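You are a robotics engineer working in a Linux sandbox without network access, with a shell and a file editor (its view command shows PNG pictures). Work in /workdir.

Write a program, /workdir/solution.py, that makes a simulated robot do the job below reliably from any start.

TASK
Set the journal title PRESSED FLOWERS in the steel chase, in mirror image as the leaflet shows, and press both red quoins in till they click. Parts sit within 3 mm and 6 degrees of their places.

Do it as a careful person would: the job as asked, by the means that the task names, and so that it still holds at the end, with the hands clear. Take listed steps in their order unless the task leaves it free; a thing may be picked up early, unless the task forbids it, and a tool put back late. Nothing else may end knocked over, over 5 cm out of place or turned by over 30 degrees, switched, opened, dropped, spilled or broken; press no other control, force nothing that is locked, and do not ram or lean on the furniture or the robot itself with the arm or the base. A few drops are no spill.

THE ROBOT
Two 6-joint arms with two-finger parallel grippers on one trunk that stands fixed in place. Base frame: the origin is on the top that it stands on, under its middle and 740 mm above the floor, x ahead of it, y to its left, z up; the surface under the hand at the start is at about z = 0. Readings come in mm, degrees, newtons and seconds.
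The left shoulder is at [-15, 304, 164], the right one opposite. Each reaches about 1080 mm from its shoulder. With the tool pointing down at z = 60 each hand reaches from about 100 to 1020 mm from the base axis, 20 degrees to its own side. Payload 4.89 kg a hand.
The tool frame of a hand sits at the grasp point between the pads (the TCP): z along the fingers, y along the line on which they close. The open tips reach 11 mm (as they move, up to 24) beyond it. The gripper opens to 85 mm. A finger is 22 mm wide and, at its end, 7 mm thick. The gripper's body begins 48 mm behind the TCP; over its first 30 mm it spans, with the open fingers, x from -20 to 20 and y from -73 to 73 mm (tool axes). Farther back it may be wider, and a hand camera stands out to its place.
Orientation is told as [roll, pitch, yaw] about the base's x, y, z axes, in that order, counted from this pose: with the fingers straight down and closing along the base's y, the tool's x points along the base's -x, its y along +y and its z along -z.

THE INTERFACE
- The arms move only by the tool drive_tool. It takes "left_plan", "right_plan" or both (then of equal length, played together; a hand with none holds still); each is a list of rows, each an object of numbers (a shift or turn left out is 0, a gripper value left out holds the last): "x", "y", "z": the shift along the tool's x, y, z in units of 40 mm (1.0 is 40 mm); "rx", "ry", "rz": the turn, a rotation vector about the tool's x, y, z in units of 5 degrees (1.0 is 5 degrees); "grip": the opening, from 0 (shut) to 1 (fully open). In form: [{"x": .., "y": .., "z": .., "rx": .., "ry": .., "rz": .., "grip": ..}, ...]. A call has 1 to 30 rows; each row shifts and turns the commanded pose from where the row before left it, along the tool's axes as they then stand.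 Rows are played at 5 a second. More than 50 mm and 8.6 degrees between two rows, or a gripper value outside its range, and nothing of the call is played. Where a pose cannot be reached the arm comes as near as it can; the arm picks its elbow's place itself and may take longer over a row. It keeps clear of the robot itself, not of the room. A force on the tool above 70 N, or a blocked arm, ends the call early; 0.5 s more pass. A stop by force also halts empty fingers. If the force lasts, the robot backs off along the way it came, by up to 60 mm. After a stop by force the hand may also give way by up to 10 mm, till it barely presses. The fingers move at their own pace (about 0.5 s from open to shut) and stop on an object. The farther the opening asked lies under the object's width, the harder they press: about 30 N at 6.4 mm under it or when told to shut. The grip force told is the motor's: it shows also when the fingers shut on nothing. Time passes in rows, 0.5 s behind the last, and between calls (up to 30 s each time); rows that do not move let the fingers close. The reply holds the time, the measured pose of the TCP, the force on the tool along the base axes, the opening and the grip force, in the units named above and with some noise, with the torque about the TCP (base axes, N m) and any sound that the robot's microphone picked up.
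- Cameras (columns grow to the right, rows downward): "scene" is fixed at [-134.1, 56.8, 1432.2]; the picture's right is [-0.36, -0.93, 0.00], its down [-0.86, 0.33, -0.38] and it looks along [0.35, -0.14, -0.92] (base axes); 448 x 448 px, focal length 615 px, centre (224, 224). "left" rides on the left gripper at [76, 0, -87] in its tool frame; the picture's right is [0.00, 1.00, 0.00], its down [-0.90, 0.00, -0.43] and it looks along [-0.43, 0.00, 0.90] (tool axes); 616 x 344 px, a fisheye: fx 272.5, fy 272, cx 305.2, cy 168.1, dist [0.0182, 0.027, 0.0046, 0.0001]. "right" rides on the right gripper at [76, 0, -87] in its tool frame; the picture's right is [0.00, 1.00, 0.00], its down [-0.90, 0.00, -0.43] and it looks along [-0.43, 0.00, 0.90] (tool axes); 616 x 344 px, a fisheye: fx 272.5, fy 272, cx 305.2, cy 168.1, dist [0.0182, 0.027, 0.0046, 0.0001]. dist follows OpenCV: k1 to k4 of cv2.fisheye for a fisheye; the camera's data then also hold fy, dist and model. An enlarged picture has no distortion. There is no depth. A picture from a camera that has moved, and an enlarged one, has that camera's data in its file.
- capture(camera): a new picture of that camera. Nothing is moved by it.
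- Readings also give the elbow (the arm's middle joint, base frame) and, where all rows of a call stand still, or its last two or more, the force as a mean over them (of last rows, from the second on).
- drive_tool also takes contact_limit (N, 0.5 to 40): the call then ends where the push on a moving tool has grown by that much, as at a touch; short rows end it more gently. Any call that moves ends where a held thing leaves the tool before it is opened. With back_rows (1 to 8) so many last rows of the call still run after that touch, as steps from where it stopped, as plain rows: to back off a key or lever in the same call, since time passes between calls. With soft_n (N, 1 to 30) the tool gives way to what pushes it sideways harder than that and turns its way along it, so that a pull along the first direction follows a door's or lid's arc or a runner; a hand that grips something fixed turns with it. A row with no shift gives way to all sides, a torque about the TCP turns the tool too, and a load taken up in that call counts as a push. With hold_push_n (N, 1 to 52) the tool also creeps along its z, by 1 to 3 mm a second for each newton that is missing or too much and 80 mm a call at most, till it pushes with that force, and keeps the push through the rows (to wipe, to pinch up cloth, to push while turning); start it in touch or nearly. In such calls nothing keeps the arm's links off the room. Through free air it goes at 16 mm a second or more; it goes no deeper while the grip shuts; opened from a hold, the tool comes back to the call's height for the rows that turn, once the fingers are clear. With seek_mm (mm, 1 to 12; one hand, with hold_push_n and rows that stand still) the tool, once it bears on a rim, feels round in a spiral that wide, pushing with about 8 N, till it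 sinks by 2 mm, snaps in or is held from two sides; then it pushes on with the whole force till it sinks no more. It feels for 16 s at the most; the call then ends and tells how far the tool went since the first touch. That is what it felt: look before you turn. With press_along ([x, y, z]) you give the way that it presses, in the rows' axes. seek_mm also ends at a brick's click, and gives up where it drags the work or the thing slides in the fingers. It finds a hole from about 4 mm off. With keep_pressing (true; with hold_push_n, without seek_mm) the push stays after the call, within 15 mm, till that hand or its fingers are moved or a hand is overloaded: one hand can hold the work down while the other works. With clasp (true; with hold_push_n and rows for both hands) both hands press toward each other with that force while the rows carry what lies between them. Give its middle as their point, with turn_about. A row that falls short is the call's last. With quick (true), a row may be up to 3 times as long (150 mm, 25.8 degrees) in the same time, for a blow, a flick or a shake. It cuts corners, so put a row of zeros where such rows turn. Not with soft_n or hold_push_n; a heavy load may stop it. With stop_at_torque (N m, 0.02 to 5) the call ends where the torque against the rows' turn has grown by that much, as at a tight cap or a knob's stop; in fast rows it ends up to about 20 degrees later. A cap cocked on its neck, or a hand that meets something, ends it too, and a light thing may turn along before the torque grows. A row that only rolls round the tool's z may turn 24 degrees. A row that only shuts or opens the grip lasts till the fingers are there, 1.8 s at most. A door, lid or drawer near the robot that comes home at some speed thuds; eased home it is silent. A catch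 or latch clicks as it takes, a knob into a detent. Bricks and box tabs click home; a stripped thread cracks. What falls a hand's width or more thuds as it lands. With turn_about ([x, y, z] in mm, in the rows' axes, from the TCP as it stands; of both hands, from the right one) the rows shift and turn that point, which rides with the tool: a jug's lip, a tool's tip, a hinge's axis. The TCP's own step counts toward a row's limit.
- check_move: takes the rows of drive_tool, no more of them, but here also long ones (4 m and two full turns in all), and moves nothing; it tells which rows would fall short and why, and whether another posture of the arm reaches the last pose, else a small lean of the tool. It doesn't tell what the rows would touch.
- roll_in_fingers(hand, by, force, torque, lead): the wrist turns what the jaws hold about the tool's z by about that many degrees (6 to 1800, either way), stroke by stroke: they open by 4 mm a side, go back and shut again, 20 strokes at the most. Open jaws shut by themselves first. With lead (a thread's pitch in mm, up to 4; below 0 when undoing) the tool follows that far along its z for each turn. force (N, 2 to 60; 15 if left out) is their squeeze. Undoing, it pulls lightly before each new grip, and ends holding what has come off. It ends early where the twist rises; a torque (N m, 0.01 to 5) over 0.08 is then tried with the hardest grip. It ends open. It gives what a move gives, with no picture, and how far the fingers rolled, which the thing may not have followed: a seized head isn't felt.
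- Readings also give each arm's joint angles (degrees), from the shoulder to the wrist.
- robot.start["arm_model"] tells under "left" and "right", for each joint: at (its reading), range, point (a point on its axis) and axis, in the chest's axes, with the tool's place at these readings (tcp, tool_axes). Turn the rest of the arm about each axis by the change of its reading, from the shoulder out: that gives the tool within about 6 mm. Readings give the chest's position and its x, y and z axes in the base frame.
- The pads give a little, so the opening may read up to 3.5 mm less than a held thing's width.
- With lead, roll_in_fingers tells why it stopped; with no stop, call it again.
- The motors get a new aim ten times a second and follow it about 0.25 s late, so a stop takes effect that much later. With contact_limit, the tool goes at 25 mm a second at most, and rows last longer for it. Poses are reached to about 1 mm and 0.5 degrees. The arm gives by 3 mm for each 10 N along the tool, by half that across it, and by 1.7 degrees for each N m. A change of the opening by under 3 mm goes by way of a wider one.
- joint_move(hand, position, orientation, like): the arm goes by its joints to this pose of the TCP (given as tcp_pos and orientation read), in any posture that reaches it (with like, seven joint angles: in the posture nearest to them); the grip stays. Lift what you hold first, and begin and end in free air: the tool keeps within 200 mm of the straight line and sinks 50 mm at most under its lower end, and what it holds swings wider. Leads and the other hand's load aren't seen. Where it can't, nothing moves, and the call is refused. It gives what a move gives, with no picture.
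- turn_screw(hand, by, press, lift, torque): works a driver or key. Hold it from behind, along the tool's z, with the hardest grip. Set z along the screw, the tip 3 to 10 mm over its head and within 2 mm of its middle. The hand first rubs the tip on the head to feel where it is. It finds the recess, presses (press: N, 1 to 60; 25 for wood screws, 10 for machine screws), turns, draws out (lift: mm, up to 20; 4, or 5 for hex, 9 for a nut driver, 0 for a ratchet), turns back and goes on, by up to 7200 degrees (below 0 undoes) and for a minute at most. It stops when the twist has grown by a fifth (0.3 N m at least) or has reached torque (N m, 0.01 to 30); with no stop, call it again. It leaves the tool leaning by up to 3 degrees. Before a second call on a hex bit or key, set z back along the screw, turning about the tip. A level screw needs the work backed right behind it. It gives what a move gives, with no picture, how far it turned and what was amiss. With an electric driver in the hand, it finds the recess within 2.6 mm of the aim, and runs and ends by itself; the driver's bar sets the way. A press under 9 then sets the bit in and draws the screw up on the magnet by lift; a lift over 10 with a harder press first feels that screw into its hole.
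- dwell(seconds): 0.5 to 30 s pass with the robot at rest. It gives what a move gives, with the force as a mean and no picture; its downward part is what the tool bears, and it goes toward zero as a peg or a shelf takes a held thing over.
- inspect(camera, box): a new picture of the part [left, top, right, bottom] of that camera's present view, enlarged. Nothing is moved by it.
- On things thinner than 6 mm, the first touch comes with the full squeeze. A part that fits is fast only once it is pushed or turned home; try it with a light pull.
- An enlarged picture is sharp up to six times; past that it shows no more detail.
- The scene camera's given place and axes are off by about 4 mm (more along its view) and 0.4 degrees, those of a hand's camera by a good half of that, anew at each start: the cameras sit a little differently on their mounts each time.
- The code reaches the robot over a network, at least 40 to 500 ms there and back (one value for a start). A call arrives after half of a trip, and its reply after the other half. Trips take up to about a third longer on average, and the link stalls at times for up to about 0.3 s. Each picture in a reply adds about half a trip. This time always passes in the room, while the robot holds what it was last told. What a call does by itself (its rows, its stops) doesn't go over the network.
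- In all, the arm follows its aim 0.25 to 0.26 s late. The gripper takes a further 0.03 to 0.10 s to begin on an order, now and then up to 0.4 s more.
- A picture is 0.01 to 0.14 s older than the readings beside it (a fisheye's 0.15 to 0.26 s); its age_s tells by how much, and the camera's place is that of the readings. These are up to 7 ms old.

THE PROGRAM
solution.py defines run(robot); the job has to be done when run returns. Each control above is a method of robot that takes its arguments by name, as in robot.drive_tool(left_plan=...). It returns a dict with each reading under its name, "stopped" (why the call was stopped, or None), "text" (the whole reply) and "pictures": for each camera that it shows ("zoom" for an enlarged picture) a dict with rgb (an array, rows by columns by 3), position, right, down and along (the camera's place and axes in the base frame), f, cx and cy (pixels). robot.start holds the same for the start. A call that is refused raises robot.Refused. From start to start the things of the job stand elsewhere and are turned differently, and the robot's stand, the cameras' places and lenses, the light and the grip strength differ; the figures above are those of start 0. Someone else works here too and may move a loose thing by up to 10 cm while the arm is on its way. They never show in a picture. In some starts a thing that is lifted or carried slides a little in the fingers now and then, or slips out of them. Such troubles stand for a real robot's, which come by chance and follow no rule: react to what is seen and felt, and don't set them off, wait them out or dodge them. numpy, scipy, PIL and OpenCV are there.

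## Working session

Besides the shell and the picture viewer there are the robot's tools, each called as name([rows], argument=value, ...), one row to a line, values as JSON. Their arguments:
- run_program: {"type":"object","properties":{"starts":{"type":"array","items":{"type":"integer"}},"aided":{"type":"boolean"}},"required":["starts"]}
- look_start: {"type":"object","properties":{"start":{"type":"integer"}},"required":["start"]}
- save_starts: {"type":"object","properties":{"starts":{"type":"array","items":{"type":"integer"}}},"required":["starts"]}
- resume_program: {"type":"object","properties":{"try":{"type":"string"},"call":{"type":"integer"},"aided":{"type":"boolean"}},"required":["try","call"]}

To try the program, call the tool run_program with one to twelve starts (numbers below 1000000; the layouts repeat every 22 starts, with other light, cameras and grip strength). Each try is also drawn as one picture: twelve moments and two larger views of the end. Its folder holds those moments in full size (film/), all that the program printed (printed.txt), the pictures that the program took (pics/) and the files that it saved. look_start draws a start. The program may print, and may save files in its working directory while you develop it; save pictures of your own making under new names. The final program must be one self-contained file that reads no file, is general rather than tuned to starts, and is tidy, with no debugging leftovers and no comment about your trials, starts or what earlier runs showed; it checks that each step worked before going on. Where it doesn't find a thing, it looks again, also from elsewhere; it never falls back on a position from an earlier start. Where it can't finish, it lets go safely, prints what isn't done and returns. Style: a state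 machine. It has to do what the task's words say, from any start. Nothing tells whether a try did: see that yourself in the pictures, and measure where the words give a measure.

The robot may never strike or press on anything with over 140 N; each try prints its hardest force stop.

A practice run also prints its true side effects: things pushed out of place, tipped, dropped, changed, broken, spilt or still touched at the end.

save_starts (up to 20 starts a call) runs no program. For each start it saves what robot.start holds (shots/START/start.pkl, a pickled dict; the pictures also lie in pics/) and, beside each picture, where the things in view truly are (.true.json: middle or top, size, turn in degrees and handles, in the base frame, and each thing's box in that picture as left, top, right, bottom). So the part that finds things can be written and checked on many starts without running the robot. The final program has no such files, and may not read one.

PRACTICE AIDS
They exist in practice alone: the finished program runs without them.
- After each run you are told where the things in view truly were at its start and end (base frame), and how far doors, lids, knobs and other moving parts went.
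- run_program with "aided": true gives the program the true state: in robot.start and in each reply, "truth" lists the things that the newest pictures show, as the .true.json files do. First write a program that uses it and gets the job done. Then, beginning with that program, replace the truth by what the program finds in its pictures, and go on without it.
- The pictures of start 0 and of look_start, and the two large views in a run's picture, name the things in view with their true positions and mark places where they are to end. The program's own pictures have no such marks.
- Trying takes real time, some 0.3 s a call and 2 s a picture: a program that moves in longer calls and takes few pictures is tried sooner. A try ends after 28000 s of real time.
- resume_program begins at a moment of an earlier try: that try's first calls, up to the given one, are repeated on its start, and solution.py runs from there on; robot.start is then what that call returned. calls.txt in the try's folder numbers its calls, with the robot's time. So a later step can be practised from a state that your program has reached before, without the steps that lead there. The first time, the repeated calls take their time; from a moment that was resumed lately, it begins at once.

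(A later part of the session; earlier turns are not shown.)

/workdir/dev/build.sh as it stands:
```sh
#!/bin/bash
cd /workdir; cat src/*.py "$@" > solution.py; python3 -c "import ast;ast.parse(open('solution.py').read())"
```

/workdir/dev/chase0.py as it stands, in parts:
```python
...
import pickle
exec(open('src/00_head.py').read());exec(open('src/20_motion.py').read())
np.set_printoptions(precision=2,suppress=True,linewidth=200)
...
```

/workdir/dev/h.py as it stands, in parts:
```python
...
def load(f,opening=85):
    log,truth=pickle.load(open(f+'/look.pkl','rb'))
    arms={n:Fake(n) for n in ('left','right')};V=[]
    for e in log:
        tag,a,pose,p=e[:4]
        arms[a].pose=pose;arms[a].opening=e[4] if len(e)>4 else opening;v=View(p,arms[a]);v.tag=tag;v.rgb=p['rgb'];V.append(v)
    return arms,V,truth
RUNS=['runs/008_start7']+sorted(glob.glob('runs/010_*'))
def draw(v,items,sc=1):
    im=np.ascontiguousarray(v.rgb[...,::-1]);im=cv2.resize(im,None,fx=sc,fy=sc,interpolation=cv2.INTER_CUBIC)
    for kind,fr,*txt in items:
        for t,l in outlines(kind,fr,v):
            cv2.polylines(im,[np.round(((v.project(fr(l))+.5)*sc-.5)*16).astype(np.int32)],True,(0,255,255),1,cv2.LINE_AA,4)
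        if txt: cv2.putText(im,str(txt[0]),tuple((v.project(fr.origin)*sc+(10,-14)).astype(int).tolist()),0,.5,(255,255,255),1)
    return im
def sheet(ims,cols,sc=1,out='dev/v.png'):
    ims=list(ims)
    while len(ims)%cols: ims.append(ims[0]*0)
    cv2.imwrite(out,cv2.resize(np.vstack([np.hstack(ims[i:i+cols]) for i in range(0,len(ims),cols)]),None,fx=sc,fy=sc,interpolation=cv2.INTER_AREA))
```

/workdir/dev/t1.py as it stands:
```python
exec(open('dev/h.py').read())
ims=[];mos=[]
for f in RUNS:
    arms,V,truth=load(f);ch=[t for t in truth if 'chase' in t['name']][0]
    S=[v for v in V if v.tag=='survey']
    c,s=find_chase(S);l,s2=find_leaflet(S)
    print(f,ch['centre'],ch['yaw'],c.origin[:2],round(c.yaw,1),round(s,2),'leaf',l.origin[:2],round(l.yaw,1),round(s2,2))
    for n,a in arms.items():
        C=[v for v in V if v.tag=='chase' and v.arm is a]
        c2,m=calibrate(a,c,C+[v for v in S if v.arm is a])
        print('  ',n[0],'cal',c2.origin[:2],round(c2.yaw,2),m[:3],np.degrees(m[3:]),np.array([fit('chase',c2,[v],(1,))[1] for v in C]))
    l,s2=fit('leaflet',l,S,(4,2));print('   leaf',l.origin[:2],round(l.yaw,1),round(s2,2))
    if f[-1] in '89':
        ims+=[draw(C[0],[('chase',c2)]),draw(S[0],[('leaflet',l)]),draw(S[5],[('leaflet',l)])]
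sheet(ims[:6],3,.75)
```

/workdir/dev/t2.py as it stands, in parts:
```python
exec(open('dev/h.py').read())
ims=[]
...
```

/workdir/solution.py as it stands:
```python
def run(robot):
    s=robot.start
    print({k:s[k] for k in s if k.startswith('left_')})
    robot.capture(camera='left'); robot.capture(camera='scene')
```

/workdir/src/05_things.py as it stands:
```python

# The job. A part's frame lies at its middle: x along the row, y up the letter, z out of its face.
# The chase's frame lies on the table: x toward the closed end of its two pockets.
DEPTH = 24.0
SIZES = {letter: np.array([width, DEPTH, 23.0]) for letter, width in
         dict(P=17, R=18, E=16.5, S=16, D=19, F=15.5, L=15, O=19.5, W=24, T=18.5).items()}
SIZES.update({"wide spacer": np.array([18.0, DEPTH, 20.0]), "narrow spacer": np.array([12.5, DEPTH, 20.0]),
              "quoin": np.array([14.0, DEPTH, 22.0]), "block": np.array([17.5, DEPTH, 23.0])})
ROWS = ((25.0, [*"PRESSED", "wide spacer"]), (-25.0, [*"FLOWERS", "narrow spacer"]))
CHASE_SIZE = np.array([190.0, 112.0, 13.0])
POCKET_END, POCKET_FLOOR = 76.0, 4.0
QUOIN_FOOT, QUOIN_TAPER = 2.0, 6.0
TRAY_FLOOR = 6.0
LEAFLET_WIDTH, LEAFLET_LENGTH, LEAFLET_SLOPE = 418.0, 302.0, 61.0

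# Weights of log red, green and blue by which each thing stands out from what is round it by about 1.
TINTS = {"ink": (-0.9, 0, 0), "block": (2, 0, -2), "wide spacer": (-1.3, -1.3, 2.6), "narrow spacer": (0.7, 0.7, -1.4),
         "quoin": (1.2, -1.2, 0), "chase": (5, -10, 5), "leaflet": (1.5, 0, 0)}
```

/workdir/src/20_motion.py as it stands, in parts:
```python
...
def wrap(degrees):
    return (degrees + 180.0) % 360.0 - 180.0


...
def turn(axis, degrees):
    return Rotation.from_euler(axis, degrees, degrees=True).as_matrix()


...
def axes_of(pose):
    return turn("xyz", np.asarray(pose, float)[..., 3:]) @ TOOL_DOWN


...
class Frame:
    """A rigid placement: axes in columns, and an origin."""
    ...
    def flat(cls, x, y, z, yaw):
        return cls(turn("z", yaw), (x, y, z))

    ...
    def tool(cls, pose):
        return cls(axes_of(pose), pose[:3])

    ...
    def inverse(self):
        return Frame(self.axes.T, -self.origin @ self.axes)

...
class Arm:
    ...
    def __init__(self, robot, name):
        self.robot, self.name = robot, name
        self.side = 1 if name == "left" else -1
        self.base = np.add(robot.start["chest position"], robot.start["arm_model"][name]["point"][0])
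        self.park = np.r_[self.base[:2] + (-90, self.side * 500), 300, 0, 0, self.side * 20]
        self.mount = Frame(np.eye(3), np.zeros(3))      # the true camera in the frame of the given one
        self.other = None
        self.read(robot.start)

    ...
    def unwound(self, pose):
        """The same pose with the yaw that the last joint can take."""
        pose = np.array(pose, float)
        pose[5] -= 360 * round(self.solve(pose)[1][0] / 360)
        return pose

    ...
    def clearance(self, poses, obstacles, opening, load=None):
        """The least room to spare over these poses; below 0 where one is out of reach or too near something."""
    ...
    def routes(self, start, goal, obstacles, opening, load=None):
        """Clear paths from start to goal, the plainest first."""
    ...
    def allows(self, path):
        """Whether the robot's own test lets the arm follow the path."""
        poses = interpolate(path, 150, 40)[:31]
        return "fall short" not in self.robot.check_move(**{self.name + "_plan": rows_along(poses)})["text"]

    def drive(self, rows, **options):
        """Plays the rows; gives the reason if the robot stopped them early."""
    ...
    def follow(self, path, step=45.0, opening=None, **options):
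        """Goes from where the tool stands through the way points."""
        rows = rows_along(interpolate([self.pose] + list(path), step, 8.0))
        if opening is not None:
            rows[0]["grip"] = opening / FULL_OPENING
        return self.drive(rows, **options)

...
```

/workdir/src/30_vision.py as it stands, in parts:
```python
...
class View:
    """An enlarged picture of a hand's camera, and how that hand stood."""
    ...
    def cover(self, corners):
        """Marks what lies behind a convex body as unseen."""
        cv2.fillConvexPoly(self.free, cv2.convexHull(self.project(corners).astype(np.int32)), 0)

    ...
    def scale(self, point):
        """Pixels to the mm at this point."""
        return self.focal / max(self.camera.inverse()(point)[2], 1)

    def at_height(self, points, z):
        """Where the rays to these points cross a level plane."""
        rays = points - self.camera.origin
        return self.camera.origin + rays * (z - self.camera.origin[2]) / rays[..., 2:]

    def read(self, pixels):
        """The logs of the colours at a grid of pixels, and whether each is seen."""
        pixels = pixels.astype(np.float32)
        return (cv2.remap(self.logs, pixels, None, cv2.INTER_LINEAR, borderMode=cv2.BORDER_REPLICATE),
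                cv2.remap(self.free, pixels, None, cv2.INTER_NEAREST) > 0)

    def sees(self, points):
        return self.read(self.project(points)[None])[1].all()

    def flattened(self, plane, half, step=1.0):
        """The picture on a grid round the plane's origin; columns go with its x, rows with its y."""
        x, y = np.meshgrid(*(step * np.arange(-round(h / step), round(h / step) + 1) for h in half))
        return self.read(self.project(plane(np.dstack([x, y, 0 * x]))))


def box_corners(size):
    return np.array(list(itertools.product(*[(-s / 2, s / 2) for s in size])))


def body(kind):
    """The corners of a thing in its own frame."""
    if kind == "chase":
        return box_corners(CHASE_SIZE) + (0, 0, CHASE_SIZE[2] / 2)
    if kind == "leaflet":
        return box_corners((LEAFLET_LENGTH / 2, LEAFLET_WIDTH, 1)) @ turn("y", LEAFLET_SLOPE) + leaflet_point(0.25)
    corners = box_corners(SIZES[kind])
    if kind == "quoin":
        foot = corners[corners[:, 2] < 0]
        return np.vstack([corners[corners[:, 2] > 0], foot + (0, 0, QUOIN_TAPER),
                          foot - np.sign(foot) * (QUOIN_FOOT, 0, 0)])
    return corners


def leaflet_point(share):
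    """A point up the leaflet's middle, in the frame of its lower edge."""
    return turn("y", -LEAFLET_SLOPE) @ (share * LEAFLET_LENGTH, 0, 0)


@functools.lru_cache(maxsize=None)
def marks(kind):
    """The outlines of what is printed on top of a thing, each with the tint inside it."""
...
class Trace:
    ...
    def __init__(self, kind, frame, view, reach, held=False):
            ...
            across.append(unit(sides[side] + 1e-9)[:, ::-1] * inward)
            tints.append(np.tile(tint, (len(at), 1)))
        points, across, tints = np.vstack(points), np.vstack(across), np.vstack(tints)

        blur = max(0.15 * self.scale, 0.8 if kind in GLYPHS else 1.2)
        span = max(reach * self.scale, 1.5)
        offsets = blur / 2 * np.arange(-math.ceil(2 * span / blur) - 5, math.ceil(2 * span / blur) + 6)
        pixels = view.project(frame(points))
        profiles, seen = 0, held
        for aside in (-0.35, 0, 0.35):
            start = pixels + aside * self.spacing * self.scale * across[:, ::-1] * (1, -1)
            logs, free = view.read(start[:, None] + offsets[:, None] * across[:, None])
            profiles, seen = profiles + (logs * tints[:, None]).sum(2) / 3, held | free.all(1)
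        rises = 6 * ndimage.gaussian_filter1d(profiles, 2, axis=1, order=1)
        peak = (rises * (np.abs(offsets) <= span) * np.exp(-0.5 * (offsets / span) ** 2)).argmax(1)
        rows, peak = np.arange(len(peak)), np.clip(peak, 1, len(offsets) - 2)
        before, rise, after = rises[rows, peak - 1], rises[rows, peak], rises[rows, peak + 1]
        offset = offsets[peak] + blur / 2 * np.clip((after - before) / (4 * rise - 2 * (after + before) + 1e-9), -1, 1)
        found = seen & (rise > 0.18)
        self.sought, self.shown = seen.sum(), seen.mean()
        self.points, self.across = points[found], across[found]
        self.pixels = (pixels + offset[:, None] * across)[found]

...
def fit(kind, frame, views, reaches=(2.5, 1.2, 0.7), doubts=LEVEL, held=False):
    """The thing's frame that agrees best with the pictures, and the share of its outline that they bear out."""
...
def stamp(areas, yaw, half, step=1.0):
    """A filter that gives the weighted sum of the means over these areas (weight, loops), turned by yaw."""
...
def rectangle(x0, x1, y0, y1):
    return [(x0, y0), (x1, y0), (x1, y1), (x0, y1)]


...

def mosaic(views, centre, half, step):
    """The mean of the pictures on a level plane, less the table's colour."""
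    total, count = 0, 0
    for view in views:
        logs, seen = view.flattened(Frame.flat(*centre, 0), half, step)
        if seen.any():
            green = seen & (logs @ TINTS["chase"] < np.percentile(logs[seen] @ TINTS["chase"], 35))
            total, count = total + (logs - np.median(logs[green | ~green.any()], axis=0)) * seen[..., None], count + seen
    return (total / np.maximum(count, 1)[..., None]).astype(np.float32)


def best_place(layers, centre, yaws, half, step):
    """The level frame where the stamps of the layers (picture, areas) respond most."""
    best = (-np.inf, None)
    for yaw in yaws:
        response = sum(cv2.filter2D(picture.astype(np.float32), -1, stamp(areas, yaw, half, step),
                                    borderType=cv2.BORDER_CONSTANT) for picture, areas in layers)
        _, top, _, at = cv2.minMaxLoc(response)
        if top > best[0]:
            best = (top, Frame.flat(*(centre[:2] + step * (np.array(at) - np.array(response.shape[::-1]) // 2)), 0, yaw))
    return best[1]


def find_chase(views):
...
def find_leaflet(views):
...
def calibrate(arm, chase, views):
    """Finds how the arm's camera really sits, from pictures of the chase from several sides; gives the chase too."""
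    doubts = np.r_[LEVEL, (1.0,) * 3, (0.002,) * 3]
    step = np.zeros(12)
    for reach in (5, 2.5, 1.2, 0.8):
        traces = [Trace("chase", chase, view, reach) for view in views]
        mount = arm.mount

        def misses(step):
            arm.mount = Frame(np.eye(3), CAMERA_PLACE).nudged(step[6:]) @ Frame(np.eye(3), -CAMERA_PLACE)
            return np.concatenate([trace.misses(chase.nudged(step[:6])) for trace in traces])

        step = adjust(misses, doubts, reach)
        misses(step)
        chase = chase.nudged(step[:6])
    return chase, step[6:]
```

View /workdir/dev/v.png

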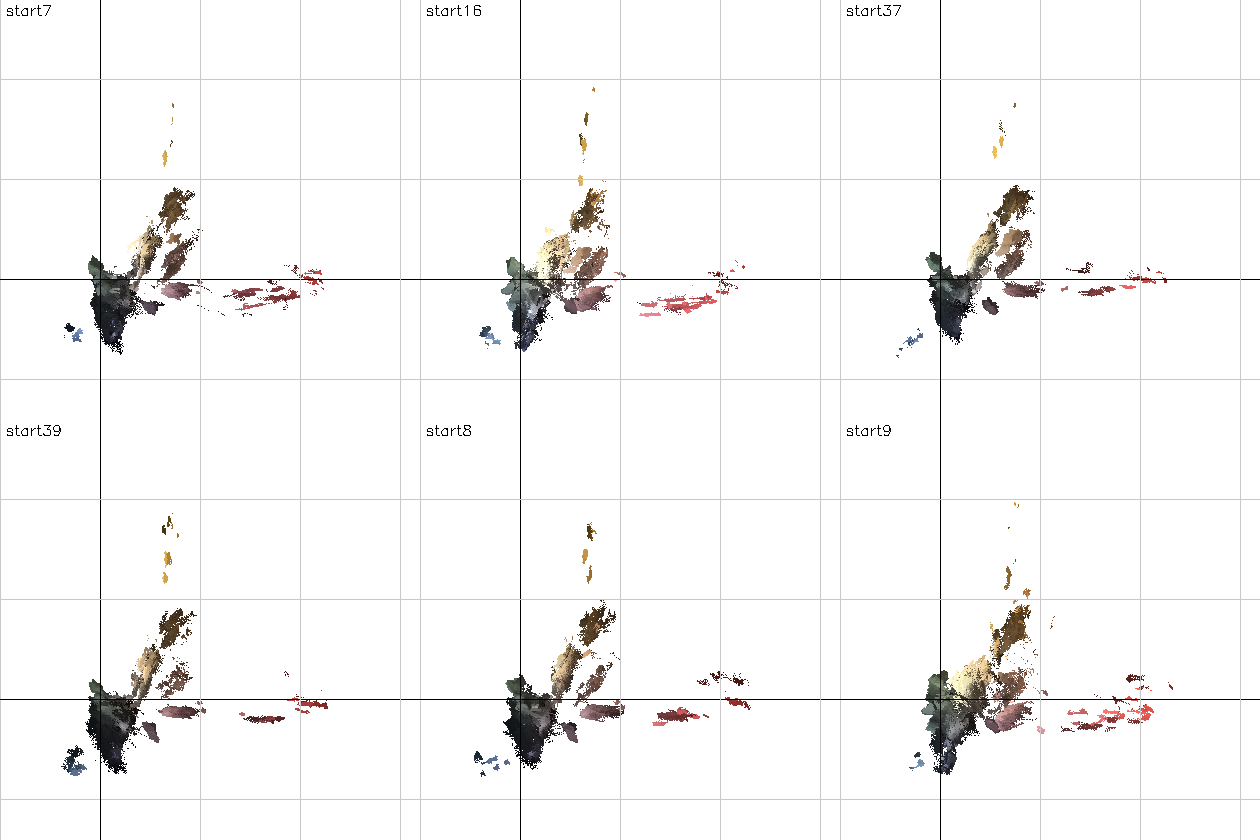

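```bash
cd /workdir; python3 - <<'E'
s=open('src/30_vision.py').read()
a=s.index('def mosaic');b=s.index('def best_place')
s=s[:a]+'''def table_colour(views):
    """The logs of the green table's colour, as this camera gives them."""
    logs = np.vstack([view.logs[::4, ::4][view.free[::4, ::4] > 0] for view in views])
    grey = logs @ TINTS["chase"]
    return np.median(logs[(grey < np.percentile(grey, 45)) & (grey > np.percentile(grey, 10))], axis=0)


def mosaic(views, centre, half, step):
    """The mean of the pictures on a level plane, less the table's colour."""
    total, count = 0, 0
    for view in views:
        logs, seen = view.flattened(Frame.flat(*centre, 0), half, step)
        total, count = total + (logs - view.arm.table) * seen[..., None], count + seen
    return total / np.maximum(count, 1)[..., None]


'''+s[b:]
s=s.replace('box_corners((LEAFLET_LENGTH / 2, LEAFLET_WIDTH, 1)) @ turn("y", LEAFLET_SLOPE) + leaflet_point(0.25)','(box_corners((LEAFLET_LENGTH, LEAFLET_WIDTH, 1)) + (LEAFLET_LENGTH / 2, 0, 0)) @ turn("y", LEAFLET_SLOPE)')
a=s.index('def leaflet_point');b=s.index('@functools.lru_cache(maxsize=None)\ndef marks')
s=s[:a]+s[b:]
open('src/30_vision.py','w').write(s)
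s=open('src/05_things.py').read()
s=s.replace('"wide spacer": (-1.3, -1.3, 2.6)','"wide spacer": (-2.6, 1, 1.6)')
open('src/05_things.py','w').write(s)
s=open('dev/h.py').read()
s=s.replace("    return arms,V,truth","    for a in arms.values():\n        S=[v for v in V if v.arm is a and v.tag=='survey']\n        if S: a.table=table_colour(S)\n    return arms,V,truth")
open('dev/h.py','w').write(s)
E
cat > src/35_parts.py <<'E'

# --------------------------------------------------------------------------- the parts


class Part:
    """A letter, spacer or quoin as last seen; a "block" is a letter whose face hasn't been read."""

    def __init__(self, kind, frame, support=1.0, scale=0.0):
        self.kind, self.frame, self.support, self.scale = kind, frame, support, scale

    @property
    def corners(self):
        return self.frame(body(self.kind))

    @property
    def upright(self):
        return self.frame.axes[2, 2] > 0.95

    def box(self, margin):
        return Box(self.frame, SIZES[self.kind], margin)

    def distance(self, point):
        return np.linalg.norm(self.frame.origin[:2] - point[:2])


def resting(kind, frame, view, floor):
    """The frame, moved along the camera's ray till the part stands on the floor at this height."""
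    return Frame(frame.axes, view.at_height(frame.origin, floor - (body(kind) @ frame.axes[2]).min()))


def fit_resting(kind, frame, view, floors):
    """Fits a part that stands on one of these floors."""
    fits = [fit(kind, resting(kind, frame, view, floors[0]), [view])]
    for floor in floors[1:]:
        fits.append(fit(kind, resting(kind, fits[0][0], view, floor), [view], (1.5, 0.7)))
    return Part(kind, *max(fits, key=lambda found: found[1]), view.scale(frame.origin))


@functools.lru_cache(maxsize=None)
def letter_stamps():
    """For each letter and each 10 degrees, a filter that gives how much lighter the wood is than the ink."""
    stamps = []
    for letter in GLYPHS:
        ink, half = [loop for _, loop in marks(letter)], SIZES[letter][0] / 2 - 0.5
        areas = [(1, [rectangle(-half, half, -11.5, 11.5)] + ink), (-1, ink)]
        stamps.append([stamp(areas, yaw, 17).ravel() for yaw in range(0, 360, 10)])
    return np.array(stamps)


def likely_letters(view, face):
    """The letters, with their frames, that may be printed near the origin of this plane."""
    logs, _ = view.flattened(face, (25, 25))
    windows = np.lib.stride_tricks.sliding_window_view(logs[..., 0], (35, 35)).reshape(17 * 17, -1)
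    contrast = letter_stamps() @ np.ascontiguousarray(windows.T)
    found = []
    for letter, table in zip(GLYPHS, contrast):
        best = table.max(1).argmax()
        for near in (best, best + 18):
            yaws = np.arange(near - 1, near + 2) % 36
            yaw, row, column = np.unravel_index(table[yaws].argmax(), (3, 17, 17))
            place = Frame.flat(column - 8, row - 8, -SIZES[letter][2] / 2, 10 * yaws[yaw])
            found.append((table[yaws].max(), letter, face @ place))
    found.sort(key=lambda entry: -entry[0])
    return [(letter, frame) for value, letter, frame in found[:5] if value > max(0.3, 0.8 * found[0][0])]


def evidence(part):
    """How much of a letter's outline is borne out, less how much isn't."""
    length = sum(cv2.arcLength(loop[:, :2].astype(np.float32), True) for _, loop in marks(part.kind))
    return length * (part.support - 0.55)


def read_letter(view, point, floors):
    likely = likely_letters(view, Frame.flat(*point, 0))
    parts = [fit_resting(letter, frame, view, floors) for letter, frame in likely]
    return max((part for part in parts if part.support > 0.6), key=evidence, default=None)


def match_blob(kind, view, points, floors):
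    """The part, standing or lying, whose silhouette covers these points of a level plane."""
    ways = turn("z", np.arange(0, 360, 15)[:, None])[:, :2, 0]
    reaches, middle, parts = (points[:, :2] @ ways.T).max(0), Frame.flat(*points.mean(0), 0), []
    for rest in (np.eye(3), turn("y", 90), turn("x", 90)):
        guesses = []
        for yaw in range(0, 180, 10):
            frame = resting(kind, Frame(turn("z", yaw) @ rest, middle.origin), view, floors[0])
            over = reaches - (view.at_height(frame(body(kind)), middle.origin[2])[:, :2] @ ways.T).max(0)
            shift = 2 * over @ ways / len(ways)
            guesses.append((np.std(over - ways @ shift), Frame(frame.axes, frame.origin + np.r_[shift, 0])))
        parts.append(fit_resting(kind, min(guesses, key=lambda guess: guess[0])[1], view, floors))
    return max(parts, key=lambda part: part.support + 0.08 * part.upright)


def colour_masks(logs):
    """Where a picture, less the table's colour, has the colour of each kind of part."""
    red, yellow = logs[..., 0] - logs[..., 1], logs[..., 1] - logs[..., 2]
    return {"quoin": (red > 0.5) & (yellow < 0.25),
            "narrow spacer": (yellow > 0.4) & (yellow > 1.35 * red),
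            "wide spacer": (logs @ TINTS["wide spacer"] > 0.5) & (yellow < -0.15),
            "block": (red > 0.12) & (red < 0.6) & (yellow > 0.1) & (yellow < 0.6)}


def disc(diameter):
    return cv2.getStructuringElement(cv2.MORPH_ELLIPSE, (diameter, diameter))


def find_parts(view, floors_at):
    """The parts that a picture shows whole; floors_at tells at what heights a part may stand at a point."""
    camera = view.camera
    plane = Frame.flat(*view.at_height(camera((0, 0, 100)), 25), 0)
    half = round(min(480 / view.scale(plane.origin), 300))
    logs, seen = view.flattened(plane, (half, half))
    logs = logs - view.arm.table
    masks, parts = colour_masks(cv2.GaussianBlur(logs, (0, 0), 0.7)), []

    def points_of(mask):
        rows, columns = np.nonzero(mask)
        return plane(np.c_[columns - half, rows - half, 0 * rows])

    def take(part):
        if part and view.sees(part.corners) and all(other.distance(part.frame.origin) > 9 for other in parts):
            parts.append(part)
            outline = view.at_height(part.corners, plane.origin[2])[:, :2] - plane.origin[:2] + half
            taken = cv2.fillConvexPoly(np.zeros(seen.shape, np.uint8), cv2.convexHull(outline.astype(np.int32)), 1)
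            seen[cv2.dilate(taken, disc(5)) > 0] = False

    ink = cv2.morphologyEx(logs[..., 0].astype(np.float32), cv2.MORPH_BLACKHAT, disc(7))
    warm = cv2.dilate(((logs[..., 0] - logs[..., 2] > 0.1) & (logs[..., 0] > -0.3)).astype(np.uint8), disc(5))
    inky = cv2.GaussianBlur(np.clip(ink - 0.15, 0, 0.6) * warm * seen, (0, 0), 5)
    for point in points_of((inky == ndimage.maximum_filter(inky, 11)) & (inky > 0.06)):
        if floors_at(point) and all(part.distance(point) > 9 for part in parts):
            take(read_letter(view, point, floors_at(point)))
    for kind, mask in masks.items():
        mask = cv2.morphologyEx((mask & seen).astype(np.uint8), cv2.MORPH_CLOSE, disc(3))
        count, labels = cv2.connectedComponents(cv2.morphologyEx(mask, cv2.MORPH_OPEN, disc(11 if kind == "block" else 7)))
        for label in range(1, count):
            points = points_of(labels == label)
            if 150 < len(points) < 1500 and floors_at(points.mean(0)):
                part = match_blob(kind, view, points, floors_at(points.mean(0)))
                take(part if part.support > (0.2 if kind == "block" else 0.4) else None)
    return parts
E
cat > dev/t3.py <<'E'
exec(open('dev/h.py').read())
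def name(t):
    n=t['name'].split();return n[1].upper() if n[0]=='letter' else 'quoin' if n[1]=='quoin' else n[0]+' spacer'
def one(f):
    arms,V,truth=load(f)
    S=[v for v in V if v.tag=='survey'];c,s=find_chase(S);l,s2=find_leaflet(S)
    for n,a in arms.items():
        c2,m=calibrate(a,c,[v for v in V if v.tag in('chase','survey') and v.arm is a])
    l,_=fit('leaflet',l,S,(4,2))
    def floors(p):
        q=c2.inverse()(p)
        if abs(q[0])<95 and abs(q[1])<56: return ()
        return (0,6) if abs(p[1])<640 and -110<p[0]<680 else ()
    T=[t for t in truth if t['name'].split()[-1] in('block','quoin')]
    got={};extra=[];t0=time.time();ims=[]
    for i,v in enumerate(S):
        v.cover(l(body('leaflet')))
        P=find_parts(v,floors);ims.append(draw(v,[(p.kind,p.frame,f'{p.kind[:4]} {p.support:.2f}') for p in P]))
        for p in P:
            t=min(T,key=lambda t:p.distance(np.array(t['centre'])))
            d=p.distance(np.array(t['centre']))
            if d>8: extra.append(f"{p.kind[:4]}{'' if p.upright else '*'}@{p.frame.origin[0]:.0f},{p.frame.origin[1]:.0f}:{p.support:.2f}");continue
            dy=wrap(p.frame.yaw-t['yaw']);dy=wrap(2*dy)/2 if len(p.kind)>1 or p.kind=='O' else dy
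            ok=p.kind==name(t) and abs(dy)<6 and p.upright
            got.setdefault(id(t),[]).append((f"{p.support:.2f}"+('z' if abs(p.frame.origin[2]-t['centre'][2])>3 else '')) if ok else f"!{p.kind[:4]}{'' if p.upright else '*'}({dy:.0f}):{p.support:.2f}")
    sheet(ims,5,1,f'dev/det_{f[9:]}.png')
    return f+f' {time.time()-t0:.0f}s\n  '+'; '.join(f"{name(t)[:4]} "+' '.join(got.get(id(t),['MISSING'])) for t in T)+'\n  extra '+' '.join(sorted(extra))
from multiprocessing import Pool
if __name__=='__main__':
    cv2.setNumThreads(1)
    for r in Pool(4).map(one,sys.argv[1:] or RUNS): print(r)
E
nproc; OMP_NUM_THREADS=1 python3 dev/t3.py
```

```text
2
runs/008_start7 21s
  P 0.94 0.90 0.77 0.68; R 0.70 0.74; E 0.92z 0.94z 0.95 0.92; S 0.77; S 0.81 0.80; E 0.90 0.91 0.78 0.80; D !bloc*(77):0.29 0.88 0.72 !L(-0):0.78; wide 0.82 0.80; F 0.95 0.94 0.93; L 0.94; O 0.92 0.92; W 0.89 0.76 0.75; E 0.88 0.90 0.76; R 0.89 0.89; S 0.93 0.91 0.79 0.78
  extra L@373,294:0.77 L@373,298:0.79 L@375,300:0.78 L@376,294:0.77 T@319,-234:0.78 T@319,-238:0.80 T@321,-233:0.82 T@322,-238:0.80 narr@164,-101:0.73 narr@164,-102:0.88 quoi@203,-409:0.64 quoi@425,-92:0.58 quoi@425,-93:0.83
runs/010_start16 21s
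  P 0.65 0.63; R 0.92; E 0.75 0.79 0.74; S 0.74 0.74; S 0.93 0.92; E 0.82; D !L(-0):0.75 !L(-0):0.76 0.89 0.90; wide 0.64 0.69 0.77 0.89; F 0.66 0.87 0.89; L 0.72z 0.76z 0.79z; O 0.71 0.69; W 0.91z 0.93z 0.91z; E 0.71 0.75 0.89; R 0.64 0.67; S 0.73 0.76 0.90
  extra L@394,367:0.79 T@324,-210:0.90 T@325,-205:0.91 T@327,-211:0.88 T@328,-205:0.92 bloc@277,-574:0.29 narr@130,-228:0.72 narr@130,-228:0.75 narr@130,-229:0.75 quoi@302,-346:0.73 quoi@302,-346:0.73 quoi@360,-347:0.66 quoi@361,-348:0.80
runs/010_start36 31s
  P 0.75 0.72; R 0.64 0.62 !bloc(-2):0.67; E 0.82 0.84; S 0.86 0.82 0.66 0.69; S 0.71; E 0.92 0.88z 0.85z; D 0.76 0.70; wide 0.65 0.63 0.56 0.75; F 0.78 0.75 0.78; L 0.86; O 0.84z 0.81z; W 0.79 0.77 !bloc(4):0.44 !bloc(88):0.45; E 0.92 0.85 0.75 0.69; R 0.81z 0.83z 0.83z 0.80z; S 0.73z 0.74z 0.70z
  extra L@296,-199:0.77 L@297,-195:0.75 L@298,-200:0.78 L@299,-195:0.78 L@301,-200:0.73 L@324,346:0.82 narr@284,-70:0.89 narr@284,-71:0.65 narr@285,-70:0.67 quoi*@369,-354:0.64 quoi@157,71:0.53 quoi@159,72:0.53 quoi@372,-346:0.72 quoi@372,-347:0.70
runs/010_start37 23s
  P 0.69 0.71 0.74 0.69 0.69; R 0.83 0.73 !bloc(2):0.69; E 0.82z 0.87z 0.88z; S 0.77; S 0.66z 0.67z 0.67z 0.65z; E 0.82 0.87 0.80 0.71 !bloc(-5):0.52; D !L(-0):0.74 !L(-0):0.79; wide !wide*(0):0.67 0.74 0.65; F 0.82z 0.83z 0.87z 0.83z; L 0.76z !bloc(3):0.51 !bloc(4):0.48 0.76z; O 0.74 0.73; W 0.65; E 0.82; R 0.70 0.66 0.68; S 0.69z 0.68z 0.66z
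  extra L@305,-179:0.74 L@306,-184:0.74 L@308,-184:0.75 L@310,-184:0.62 L@373,400:0.79 L@375,398:0.81 narr@185,140:0.65 narr@185,142:0.76 quoi*@447,-73:0.56 quoi*@69,-61:0.56 quoi@447,-77:0.53 quoi@447,-78:0.77
runs/010_start39 19s
  P 0.88 0.89 !bloc(9):0.46; R 0.63; E 0.88 0.90 0.67; S 0.86 0.65 0.72; S 0.69; D 0.94z 0.93z; wide !wide*(1):0.54 0.54 0.81; F 0.72 0.69; L 0.94 0.93 0.93; O 0.64 0.65; W 0.63 0.67; E 0.91 0.89 0.92; R 0.61 0.66; S 0.67 0.64 0.70; narr 0.76z 0.68z 0.82z 0.80z; E 0.78 0.75
  extra L@319,-337:0.77 L@319,-341:0.77 L@321,-338:0.78 L@374,196:0.76 L@374,200:0.78 L@375,194:0.77 L@377,199:0.76 bloc*@124,-37:0.28 bloc@224,-510:0.31 bloc@237,-108:0.23 quoi*@359,-522:0.55 quoi@361,-527:0.61 quoi@445,-83:0.49 quoi@446,-85:0.60 quoi@446,-85:0.87
runs/010_start8 18s
  P !bloc(-1):0.33 !bloc*(-14):0.45 !bloc(-4):0.58; R !bloc(2):0.28 !bloc*(0):0.80; E 0.81 0.80 0.85 0.78; S 0.61 0.66 0.66; S 0.60 !bloc*(-89):0.49; E 0.72 0.67; D 0.70 !L(-0):0.68; wide 0.59 0.81 !wide*(1):0.73; F 0.88z 0.89z 0.85z; L 0.88 0.78; O 0.77 0.72; W 0.63z; E 0.86 0.71; R 0.86 0.61 !bloc(2):0.67; S !bloc*(-0):0.60 !bloc(0):0.63 !bloc*(2):0.81
  extra L@322,-360:0.76 L@325,-360:0.77 L@360,208:0.79 L@360,213:0.81 L@361,206:0.83 L@362,211:0.82 bloc@396,-419:0.21 narr@137,-195:0.66 narr@139,-198:0.87 quoi@224,-318:0.84 quoi@229,-325:0.66 quoi@529,-457:0.63
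runs/010_start9 17s
  P 0.79 0.79; R 0.78z 0.78z !bloc(12):0.24 0.81z 0.78z; E 0.91 0.87; S 0.86 0.82 0.77 0.80; S 0.82z 0.84z 0.82z 0.77z; E 0.91 0.86 0.85 0.83; D 0.80 0.80 !bloc(83):0.50; wide 0.61 0.75; F 0.91 0.85 0.85 0.78; L 0.89 0.85 0.83 0.83; O 0.80 0.86 0.79 0.69 0.77; W 0.79 0.78; E 0.88; R 0.77 0.79; S 0.79
  extra L@325,-258:0.76 L@373,303:0.81 L@374,297:0.78 L@376,296:0.80 L@376,300:0.80 T@323,-257:0.80 T@324,-253:0.78 T@326,-253:0.80 narr@80,-239:0.80 quoi@111,-23:0.64 quoi@112,-18:0.44 quoi@328,60:0.44 quoi@328,60:0.82 quoi@328,61:0.64 quoi@328,63:0.63
```

```bash
cd /workdir; python3 - <<'E'
s=open('src/30_vision.py').read()
s=s.replace('''        rises = 6 * ndimage.gaussian_filter1d(profiles, 2, axis=1, order=1)
''','''        rises = 6 * ndimage.gaussian_filter1d(profiles, 2, axis=1, order=1)
        if kind in GLYPHS:      # a blurred edge lies where the brightness, not its log, changes most
            bright = np.exp(profiles / tints[:, :1] * 1.0)
            rises = 6 * ndimage.gaussian_filter1d(bright, 2, axis=1, order=1) * tints[:, :1] / bright.mean(1)[:, None]
''')
open('src/30_vision.py','w').write(s)
s=open('src/35_parts.py').read()
a=s.index('def evidence');b=s.index('def match_blob')
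s=s[:a]+'''def likeness(part, view):
    """The correlation between the picture and the letter's face with a little of its dark surround."""
    size, ink = SIZES[part.kind], [loop for _, loop in marks(part.kind)]
    logs, _ = view.flattened(part.frame @ Frame.flat(0, 0, size[2] / 2, 0), (13, 13), 0.5)
    face = stamp([(1, [rectangle(-size[0] / 2, size[0] / 2, -DEPTH / 2, DEPTH / 2)] + ink)], 0, 13, 0.5)
    return np.corrcoef(np.exp(logs[..., 0]).ravel(), cv2.GaussianBlur(face, (0, 0), 1).ravel())[0, 1]


DBG=[]
def read_letter(view, point, floors):
    likely = likely_letters(view, Frame.flat(*point, 0))
    parts = [fit_resting(letter, frame, view, floors) for letter, frame in likely]
    for part in parts:
        part.s=part.support;part.l=likeness(part, view)
        part.support = (part.support + 2 * likeness(part, view)) / 3
    DBG.append(sorted(parts,key=lambda p:-p.support))
    return max((part for part in parts if part.support > 0.6), key=lambda part: part.support, default=None)


'''+s[b:]
open('src/35_parts.py','w').write(s)
s=open('dev/t3.py').read()
s=s.replace("    sheet(ims,5","    pickle.dump((DBG,T),open(f'dev/dbg_{f[9:]}.pkl','wb'));DBG.clear()\n    sheet(ims,5").replace('Pool(4)','Pool(2)')
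open('dev/t3.py','w').write(s)
E
OMP_NUM_THREADS=1 python3 dev/t3.py | cut -c1-560 | head -9; cat > dev/t4.py <<'E'
exec(open('dev/h.py').read())
good=[];bad=[];mar=[]
for f in glob.glob('dev/dbg_*.pkl'):
    D,T=pickle.load(open(f,'rb'))
    for P in D:
        if not P: continue
        p=P[0];t=min(T,key=lambda t:p.distance(np.array(t['centre'])))
        if p.distance(np.array(t['centre']))>6 or 'letter' not in t['name']: bad.append((p.kind,round(p.s,2),round(p.l,2),*p.frame.origin[:2].round().astype(int).tolist()));continue
        k=t['name'].split()[1].upper();ok=[q for q in P if q.kind==k and (abs(wrap(q.frame.yaw-t['yaw']))<6 or k=='O')];no=[q for q in P if q not in ok]
        if not ok: bad.append(('!'+p.kind+k,round(p.s,2),round(p.l,2)));continue
        good.append((ok[0].s,ok[0].l))
        if no: mar.append((k+no[0].kind,ok[0].s-no[0].s,ok[0].l-no[0].l))
print(len(good),np.percentile(good,[0,2,10,50],axis=0).T)
for k in sorted({m[0] for m in mar}): print(k,sum(m[0]==k for m in mar),np.min([m[1:] for m in mar if m[0]==k],0),end='; ')
print();print([tuple(map(str,b)) for b in sorted(bad,key=lambda b:-b[2]) if b[0]!='T'][:25])
E
python3 dev/t4.py
```

```text
runs/008_start7 10s
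  P 0.95 0.95 0.95 0.92; R 0.92 0.93; E 0.95 0.96z 0.96 0.94; S 0.92; S 0.95 0.95; E 0.94 0.94 0.93 0.93; D !bloc*(77):0.29 0.94 0.94 0.94; wide 0.82 0.80; F 0.95 0.94 0.94; L 0.95; O 0.97 0.97; W 0.95 0.93 0.93; E 0.93 0.92 0.91; R 0.95 0.95; S 0.96 0.95 0.95 0.94
  extra P@373,294:0.76 P@373,298:0.74 P@375,300:0.71 P@376,294:0.74 T@319,-234:0.95 T@319,-238:0.95 T@321,-233:0.95 T@322,-238:0.91 narr@164,-101:0.73 narr@164,-102:0.88 quoi@203,-409:0.64 quoi@425,-92:0.58 quoi@425,-93:0.83
runs/010_start16 10s
  P 0.92 0.90; R 0.93; E 0.93 0.93 0.90; S 0.93 0.93; S 0.95 0.95; E 0.93; D 0.93 0.93 0.92 0.90; wide 0.64 0.69 0.77 0.89; F 0.89 0.91 0.79; L 0.93z 0.94z 0.94z; O 0.95 0.95; W 0.96 0.97 0.95; E 0.90 0.90 0.89; R 0.93 0.87; S 0.92 0.74 0.89
  extra P@394,367:0.74 T@324,-210:0.94 T@325,-205:0.96 T@326,-209:0.88 T@327,-208:0.96 bloc@277,-574:0.29 narr@130,-228:0.72 narr@130,-228:0.75 narr@130,-229:0.75 quoi@302,-346:0.73 quoi@302,-346:0.73 quoi@360,-347:0.66 quoi@361,-348:0.80
runs/010_start36 12s
  P 0.92 0.94; R 0.92 0.90 0.90; E 0.93 0.95; S 0.97 0.95 0.94 0.93; S 0.94; E 0.97 0.97 0.94; D 0.96 0.93; wide 0.65 0.63 0.56 0.75; F 0.92 0.91 0.91; L 0.97; O 0.97z 0.97; W 0.94 0.95 0.89 0.90; E 0.97 0.94 0.93 0.90; R 0.97z 0.97z 0.96z 0.94z; S 0.95z 0.96z 0.92z
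  extra P@325,346:0.75 T@296,-196:0.93 T@298,-192:0.93 T@298,-197:0.91 T@299,-192:0.94 T@301,-197:0.90 narr@284,-70:0.89 narr@284,-71:0.65 narr@285,-70:0.67 quoi*@369,-354:0.64 quoi@157,71:0.53 quoi@159,72:0.53 quoi@372,-346:0.72 quoi@372,-347:0.70
294 [[0.4  0.73 0.8  0.89]
 [0.09 0.58 0.87 0.96]]
DL 19 [0.1  0.29]; DR 1 [0.17 0.05]; DT 1 [0.07 0.16]; EF 66 [0.02 0.02]; EL 2 [0.09 0.12]; FE 10 [0.17 0.07]; FL 15 [0.18 0.08]; FT 1 [0.21 0.02]; LL 3 [0.23 0.17]; LR 1 [ 0.04 -0.28]; OL 2 [0.47 0.43]; PF 16 [0.02 0.1 ]; PL 2 [0.56 0.6 ]; PR 1 [ 0.3  -0.06]; PT 1 [0.17 0.24]; RF 2 [0.29 0.44]; RL 5 [0.48 0.66]; RP 2 [0.29 0.11]; SL 3 [0.38 0.72]; SS 52 [0.15 0.02]; ST 1 [0.54 0.49]; WL 1 [0.26 0.47]; 
[('S', '0.84', '0.97', '216', '-214'), ('D', '0.71', '0.78', '361', '207'), ('P', '0.73', '0.78', '374', '298'), ('D', '0.71', '0.78', '376', '297'), ('P', '0.77', '0.77', '374', '200'), ('P', '0.74', '0.77', '360', '208'), ('P', '0.72', '0.77', '376', '398'), ('P', '0.75', '0.77', '373', '294'), ('P', '0.74', '0.76', '360', '214'), ('P', '0.68', '0.76', '394', '367'), ('P', '0.73', '0.76', '325', '346'), ('D', '0.72', '0.75', '373', '304'), ('P', '0.76', '0.74', '374', '196'), ('D', '0.72', '0.73', '376', '301'), ('P', '0.76', '0.73', '373', '298'), ('P', '0.75', '0.73', '376', '294'), ('P', '0.75', '0.72', '376', '194'), ('P', '0.73', '0.72', '362', '211'), ('P', '0.76', '0.71', '377', '199'), ('P', '0.76', '0.68', '375', '300'), ('L', '0.67', '0.66', '373', '400'), ('!ED', '0.84', '0.61'), ('L', '0.7', '0.58', '307', '-180'), ('L', '0.25', '0.54', '210', '291'), ('!OD', '0.81', '0.48')]
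```

```bash
cd /workdir; python3 - <<'E'
s=open('src/30_vision.py').read()
a=s.index('        profiles, seen = 0, held');b=s.index('        peak = (rises')
s=s[:a]+'''        colours, seen = 0, np.ones(len(points), bool)
        for aside in (-0.35, 0, 0.35):
            start = pixels + aside * self.spacing * self.scale * across[:, ::-1] * (1, -1)
            logs, free = view.read(start[:, None] + offsets[:, None] * across[:, None])
            colours, seen = colours + np.exp(logs), seen & (held | free.all(1))
        slopes = ndimage.gaussian_filter1d(colours, 2, axis=1, order=1)
        rises = 6 * (slopes * (tints / colours.mean(1))[:, None]).sum(2)
'''+s[b:]
s=s.replace("        mount = arm.mount\n","")
open('src/30_vision.py','w').write(s)
s=open('src/35_parts.py').read()
s=s.replace("(part.support + 2 * likeness(part, view)) / 3","(part.support + likeness(part, view)) / 2")
open('src/35_parts.py','w').write(s)
s=open('src/20_motion.py').read()
s=s.replace("self.park = np.r_[self.base[:2] + (-90, self.side * 500), 300, 0, 0, self.side * 20]","self.park = np.r_[self.base[:2] + (220, self.side * 290), 290, 0, 0, self.side * 90]")
s=s.replace("        self.other = None\n","        self.table = None                               # the table's colour in this arm's camera\n        self.other = None\n")
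open('src/20_motion.py','w').write(s)
E
python3 dev/t1.py | grep -v leaf | cut -c1-150; OMP_NUM_THREADS=1 python3 dev/t3.py | grep -oE "(wide|narr|quoi|bloc)[^;A-Z]*" | tr '\n' ' ' | cut -c1-2500
```

```text
   l cal [299.88   9.61] -89.91 [ 0.81 -0.15 -0.07] [-0.26  0.1   0.08] [0.95 0.94 0.95]
   r cal [299.56   9.54] -90.05 [ 1.99  0.65 -1.93] [ 0.25  0.12 -0.03] [0.93 0.89 0.89]
   l cal [198.37  12.41] 125.43 [-1.31 -2.98  1.48] [-0.21 -0.2  -0.22] [0.95 0.93 0.95]
   r cal [198.06  12.6 ] 125.4 [ 0.99 -1.79  0.51] [ 0.12 -0.15  0.09] [0.96 0.96 0.94]
   l cal [264.1   62.99] -89.06 [-0.14  1.42  1.95] [-0.1   0.06 -0.02] [0.91 0.88 0.92]
   r cal [264.74  63.18] -89.07 [1.92 1.56 0.78] [ 0.28 -0.05  0.19] [0.83 0.81 0.86]
   l cal [328.81  77.83] -78.56 [ 1.55 -1.9  -0.93] [-0.31 -0.11 -0.02] [0.62 0.86 0.79]
   r cal [328.62  77.69] -78.36 [ 1.71 -0.32  1.51] [ 0.12  0.1  -0.07] [0.89 0.77 0.84]
   l cal [334.01 -89.88] 87.31 [-0.51 -1.6   1.93] [-0.06 -0.03 -0.13] [0.75 0.83 0.83]
   r cal [334.3  -89.69] 87.47 [ 1.78  1.57 -2.22] [ 0.14  0.12 -0.06] [0.82 0.73 0.9 ]
   l cal [317.26 -87.66] -87.07 [-1.25 -1.24  0.86] [-0.14 -0.02  0.04] [0.85 0.83 0.91]
   r cal [316.54 -87.13] -87.36 [-1.49  1.94  4.79] [0.13 0.14 0.02] [0.32 0.66 0.51]
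   l cal [327.39 -88.  ] -179.57 [ 1.18 -2.39 -1.47] [-0.29 -0.13  0.09] [0.68 0.81 0.51]
   r cal [327.72 -87.69] -179.51 [ 1.22 -0.37 -3.11] [ 0.03 -0.11  0.06] [0.89 0.83 0.72]
wide 0.81 0.70 bloc(-89):0.79 0.91 0.92 bloc*@387,-66:0.27 narr@164,-101:0.77 narr@165,-101:0.87 quoi@203,-408:0.57 quoi@425,-92:0.59 quoi@425,-92:0.87 wide 0.72 0.78 0.79 0.78 bloc@277,-578:0.21 narr@130,-228:0.75 narr@130,-228:0.86 narr@130,-229:0.79 quoi@302,-346:0.74 quoi@302,-346:0.82 quoi@360,-347:0.58 quoi@361,-348:0.79 wide 0.79 0.83 0.79 0.75 bloc*@120,-146:0.24 narr@284,-69:0.89 narr@284,-71:0.77 narr@285,-70:0.77 quoi*@369,-354:0.69 quoi@157,71:0.66 quoi@159,72:0.68 quoi@371,-346:0.75 quoi@373,-347:0.69 wide 0.67 0.78 0.79 bloc(-3):0.54 !bloc(5):0.49 0.92z narr@185,140:0.70 narr@185,142:0.80 quoi@447,-78:0.55 quoi@447,-78:0.77 quoi@448,-78:0.52 quoi@66,-58:0.48 wide 0.58 0.65 0.78 narr 0.90z 0.87z 0.91z 0.91z bloc@130,-34:0.21 quoi@362,-527:0.47 quoi@362,-527:0.63 quoi@445,-83:0.49 quoi@446,-85:0.86 quoi@447,-85:0.67 wide 0.73 0.83 0.83 bloc*(-1):0.61 !bloc*(1):0.80 !bloc*(-0):0.77 narr@138,-195:0.76 narr@139,-199:0.92 quoi@224,-318:0.79 quoi@229,-324:0.61 quoi@529,-457:0.55 bloc*(83):0.47 wide 0.74 0.73 bloc@229,39:0.22 narr@80,-239:0.79 quoi@112,-21:0.48 quoi@112,-22:0.67 quoi@328,61:0.66 quoi@328,63:0.57 quoi@329,59:0.61 quoi@329,60:0.50 
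```

```bash
cd /workdir; python3 - <<'E'
import pickle,numpy as np,sys
exec(open('dev/h.py').read())
R=[]
for s in range(22):
    st=pickle.load(open(f'shots/{s}/start.pkl','rb'))
    for a in ('left','right'):
        p=st['pictures'][a];t=Frame.tool(np.r_[st[a+'_tcp_pos'],st[a+'_orientation']])
        c=t.inverse()@Frame(np.c_[p['right'],p['down'],p['along']],p['position'])
        R.append(np.r_[p['f'],p['cx'],p['cy'],c.origin,c.axes[:,2],p['rgb'].shape[:2]])
print(np.min(R,0),np.max(R,0),np.mean(R,0),sep='\n')
E
cat > dev/collect.py <<'E'

import pickle, time
def run(robot):
    L,R=Arm(robot,'left'),Arm(robot,'right');L.other=R;R.other=L
    obst=[Box(Frame.flat(-18,0,107,0),(190,60,30),8),Box(Frame.flat(0,0,45,0),(100,100,90),5),Box(Frame.flat(0,0,-20,0),(3000,3000,100),5),
          Box(Frame.flat(760,0,500,0),(200,3000,1000),5),Box(Frame.flat(0,920,500,0),(3000,200,1000),5),Box(Frame(turn('y',29.1),(430+73+15,20,132-8)),(34,700,302),5)]
    log=[];V=[]
    def go(a,goal,op=85):
        goal=a.unwound(goal)
        if a.clearance(goal,obst,op)<0: return False
        for path in itertools.islice(a.routes(a.pose,goal,obst,op),3):
            if a.allows(path):
                s=a.follow(path[1:],opening=op)
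                if s: print('STOP',s)
                a.drive([{}]);return True
            print('not allowed',a.name,np.round(path))
        print('no route',a.name,goal);return False
    def shot(a,tag,box):
        p=robot.inspect(camera=a.name,box=box)['pictures']['zoom'];log.append((tag,a.name,a.pose.copy(),p,a.opening));v=View(p,a);v.tag=tag;V.append(v);return v
    def look(target,dist,yaw,pitch,off=-10):
        ax=axes_of([0,0,0,0,pitch,yaw]);ray=CAMERA_AXES@[0,math.sin(math.radians(off)),math.cos(math.radians(off))]
        return np.r_[np.array(target)-ax@(CAMERA_PLACE+dist*ray),0,pitch,yaw]
    for a in (L,R): a.follow([np.r_[a.pose[:2],max(a.pose[2],320),a.pose[3:]]])
    for a in (L,R):
        go(a.other,a.other.park)
        for x,y,z in ((490,130,280),(490,380,280),(360,370,220),(350,110,220),(200,140,220)):
            if go(a,[x,a.side*y,z,0,13,0]): shot(a,'survey',[160,0,450,200])
        a.table=table_colour([v for v in V if v.arm is a])
    S=list(V);c,_=find_chase(S);l,_=find_leaflet(S)
    obst[-1]=Box(l@Frame(turn('y',-61),turn('y',-61)@(151,0,-70)),(302,418,140),10)
    for a in (R,L):
        if a is L: go(R,R.park)
        for yaw in (-90,0,90):
            for pitch in (15,0):
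                if go(a,look(c((0,0,13)),185,a.side*yaw,pitch)): shot(a,'chase',[155,0,455,270]);break
        c,m=calibrate(a,c,[v for v in V if v.arm is a]);print(c.origin,c.yaw,m)
    P=[]
    for v in S:
        v.cover(l(body('leaflet')))
        for p in find_parts(v,lambda p:(0,6) if np.abs(c.inverse()(p)[:2]/(95,56)).max()>1 and abs(p[1])<600 else ()):
            if all(q.distance(p.frame.origin)>12 for q in P): P.append(p)
    print([(p.kind,p.frame.origin.round().tolist()) for p in P])
    for a in (L,R):
        if a is R: go(L,L.park)
        for p in P:
            o=p.frame.origin
            if (o[1]>-100)!=(a is L): continue
            if p.kind=='P' or (p.kind in 'DL' and p.support<.85):
                for yaw in (0,90,-90):
                    if go(a,look(o+(0,0,11),150,yaw,25,0),60): shot(a,'close '+p.kind,[255,118,355,218]);break
            elif len(p.kind)>1:
                for yaw,pitch in ((0,0),(90,-25),(180,-25),(270,-25),(45,-15)):
                    if go(a,look(o,150,p.frame.yaw+yaw,pitch,0),60): shot(a,f'side {p.kind} {o.round()}',[235,98,375,238])
    go(R,R.park)
    pickle.dump((log,[]),open('look.pkl','wb'))
E
dev/build.sh dev/collect.py
```

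```text
[272.5  305.2  168.1   74.2   -0.8  -88.    -0.43  -0.     0.9  344.   616.  ]
[272.5  305.2  168.1   76.85   0.9  -85.3   -0.43   0.     0.9  344.   616.  ]
[272.5  305.2  168.1   75.77  -0.02 -87.43  -0.43  -0.     0.9  344.   616.  ]
```

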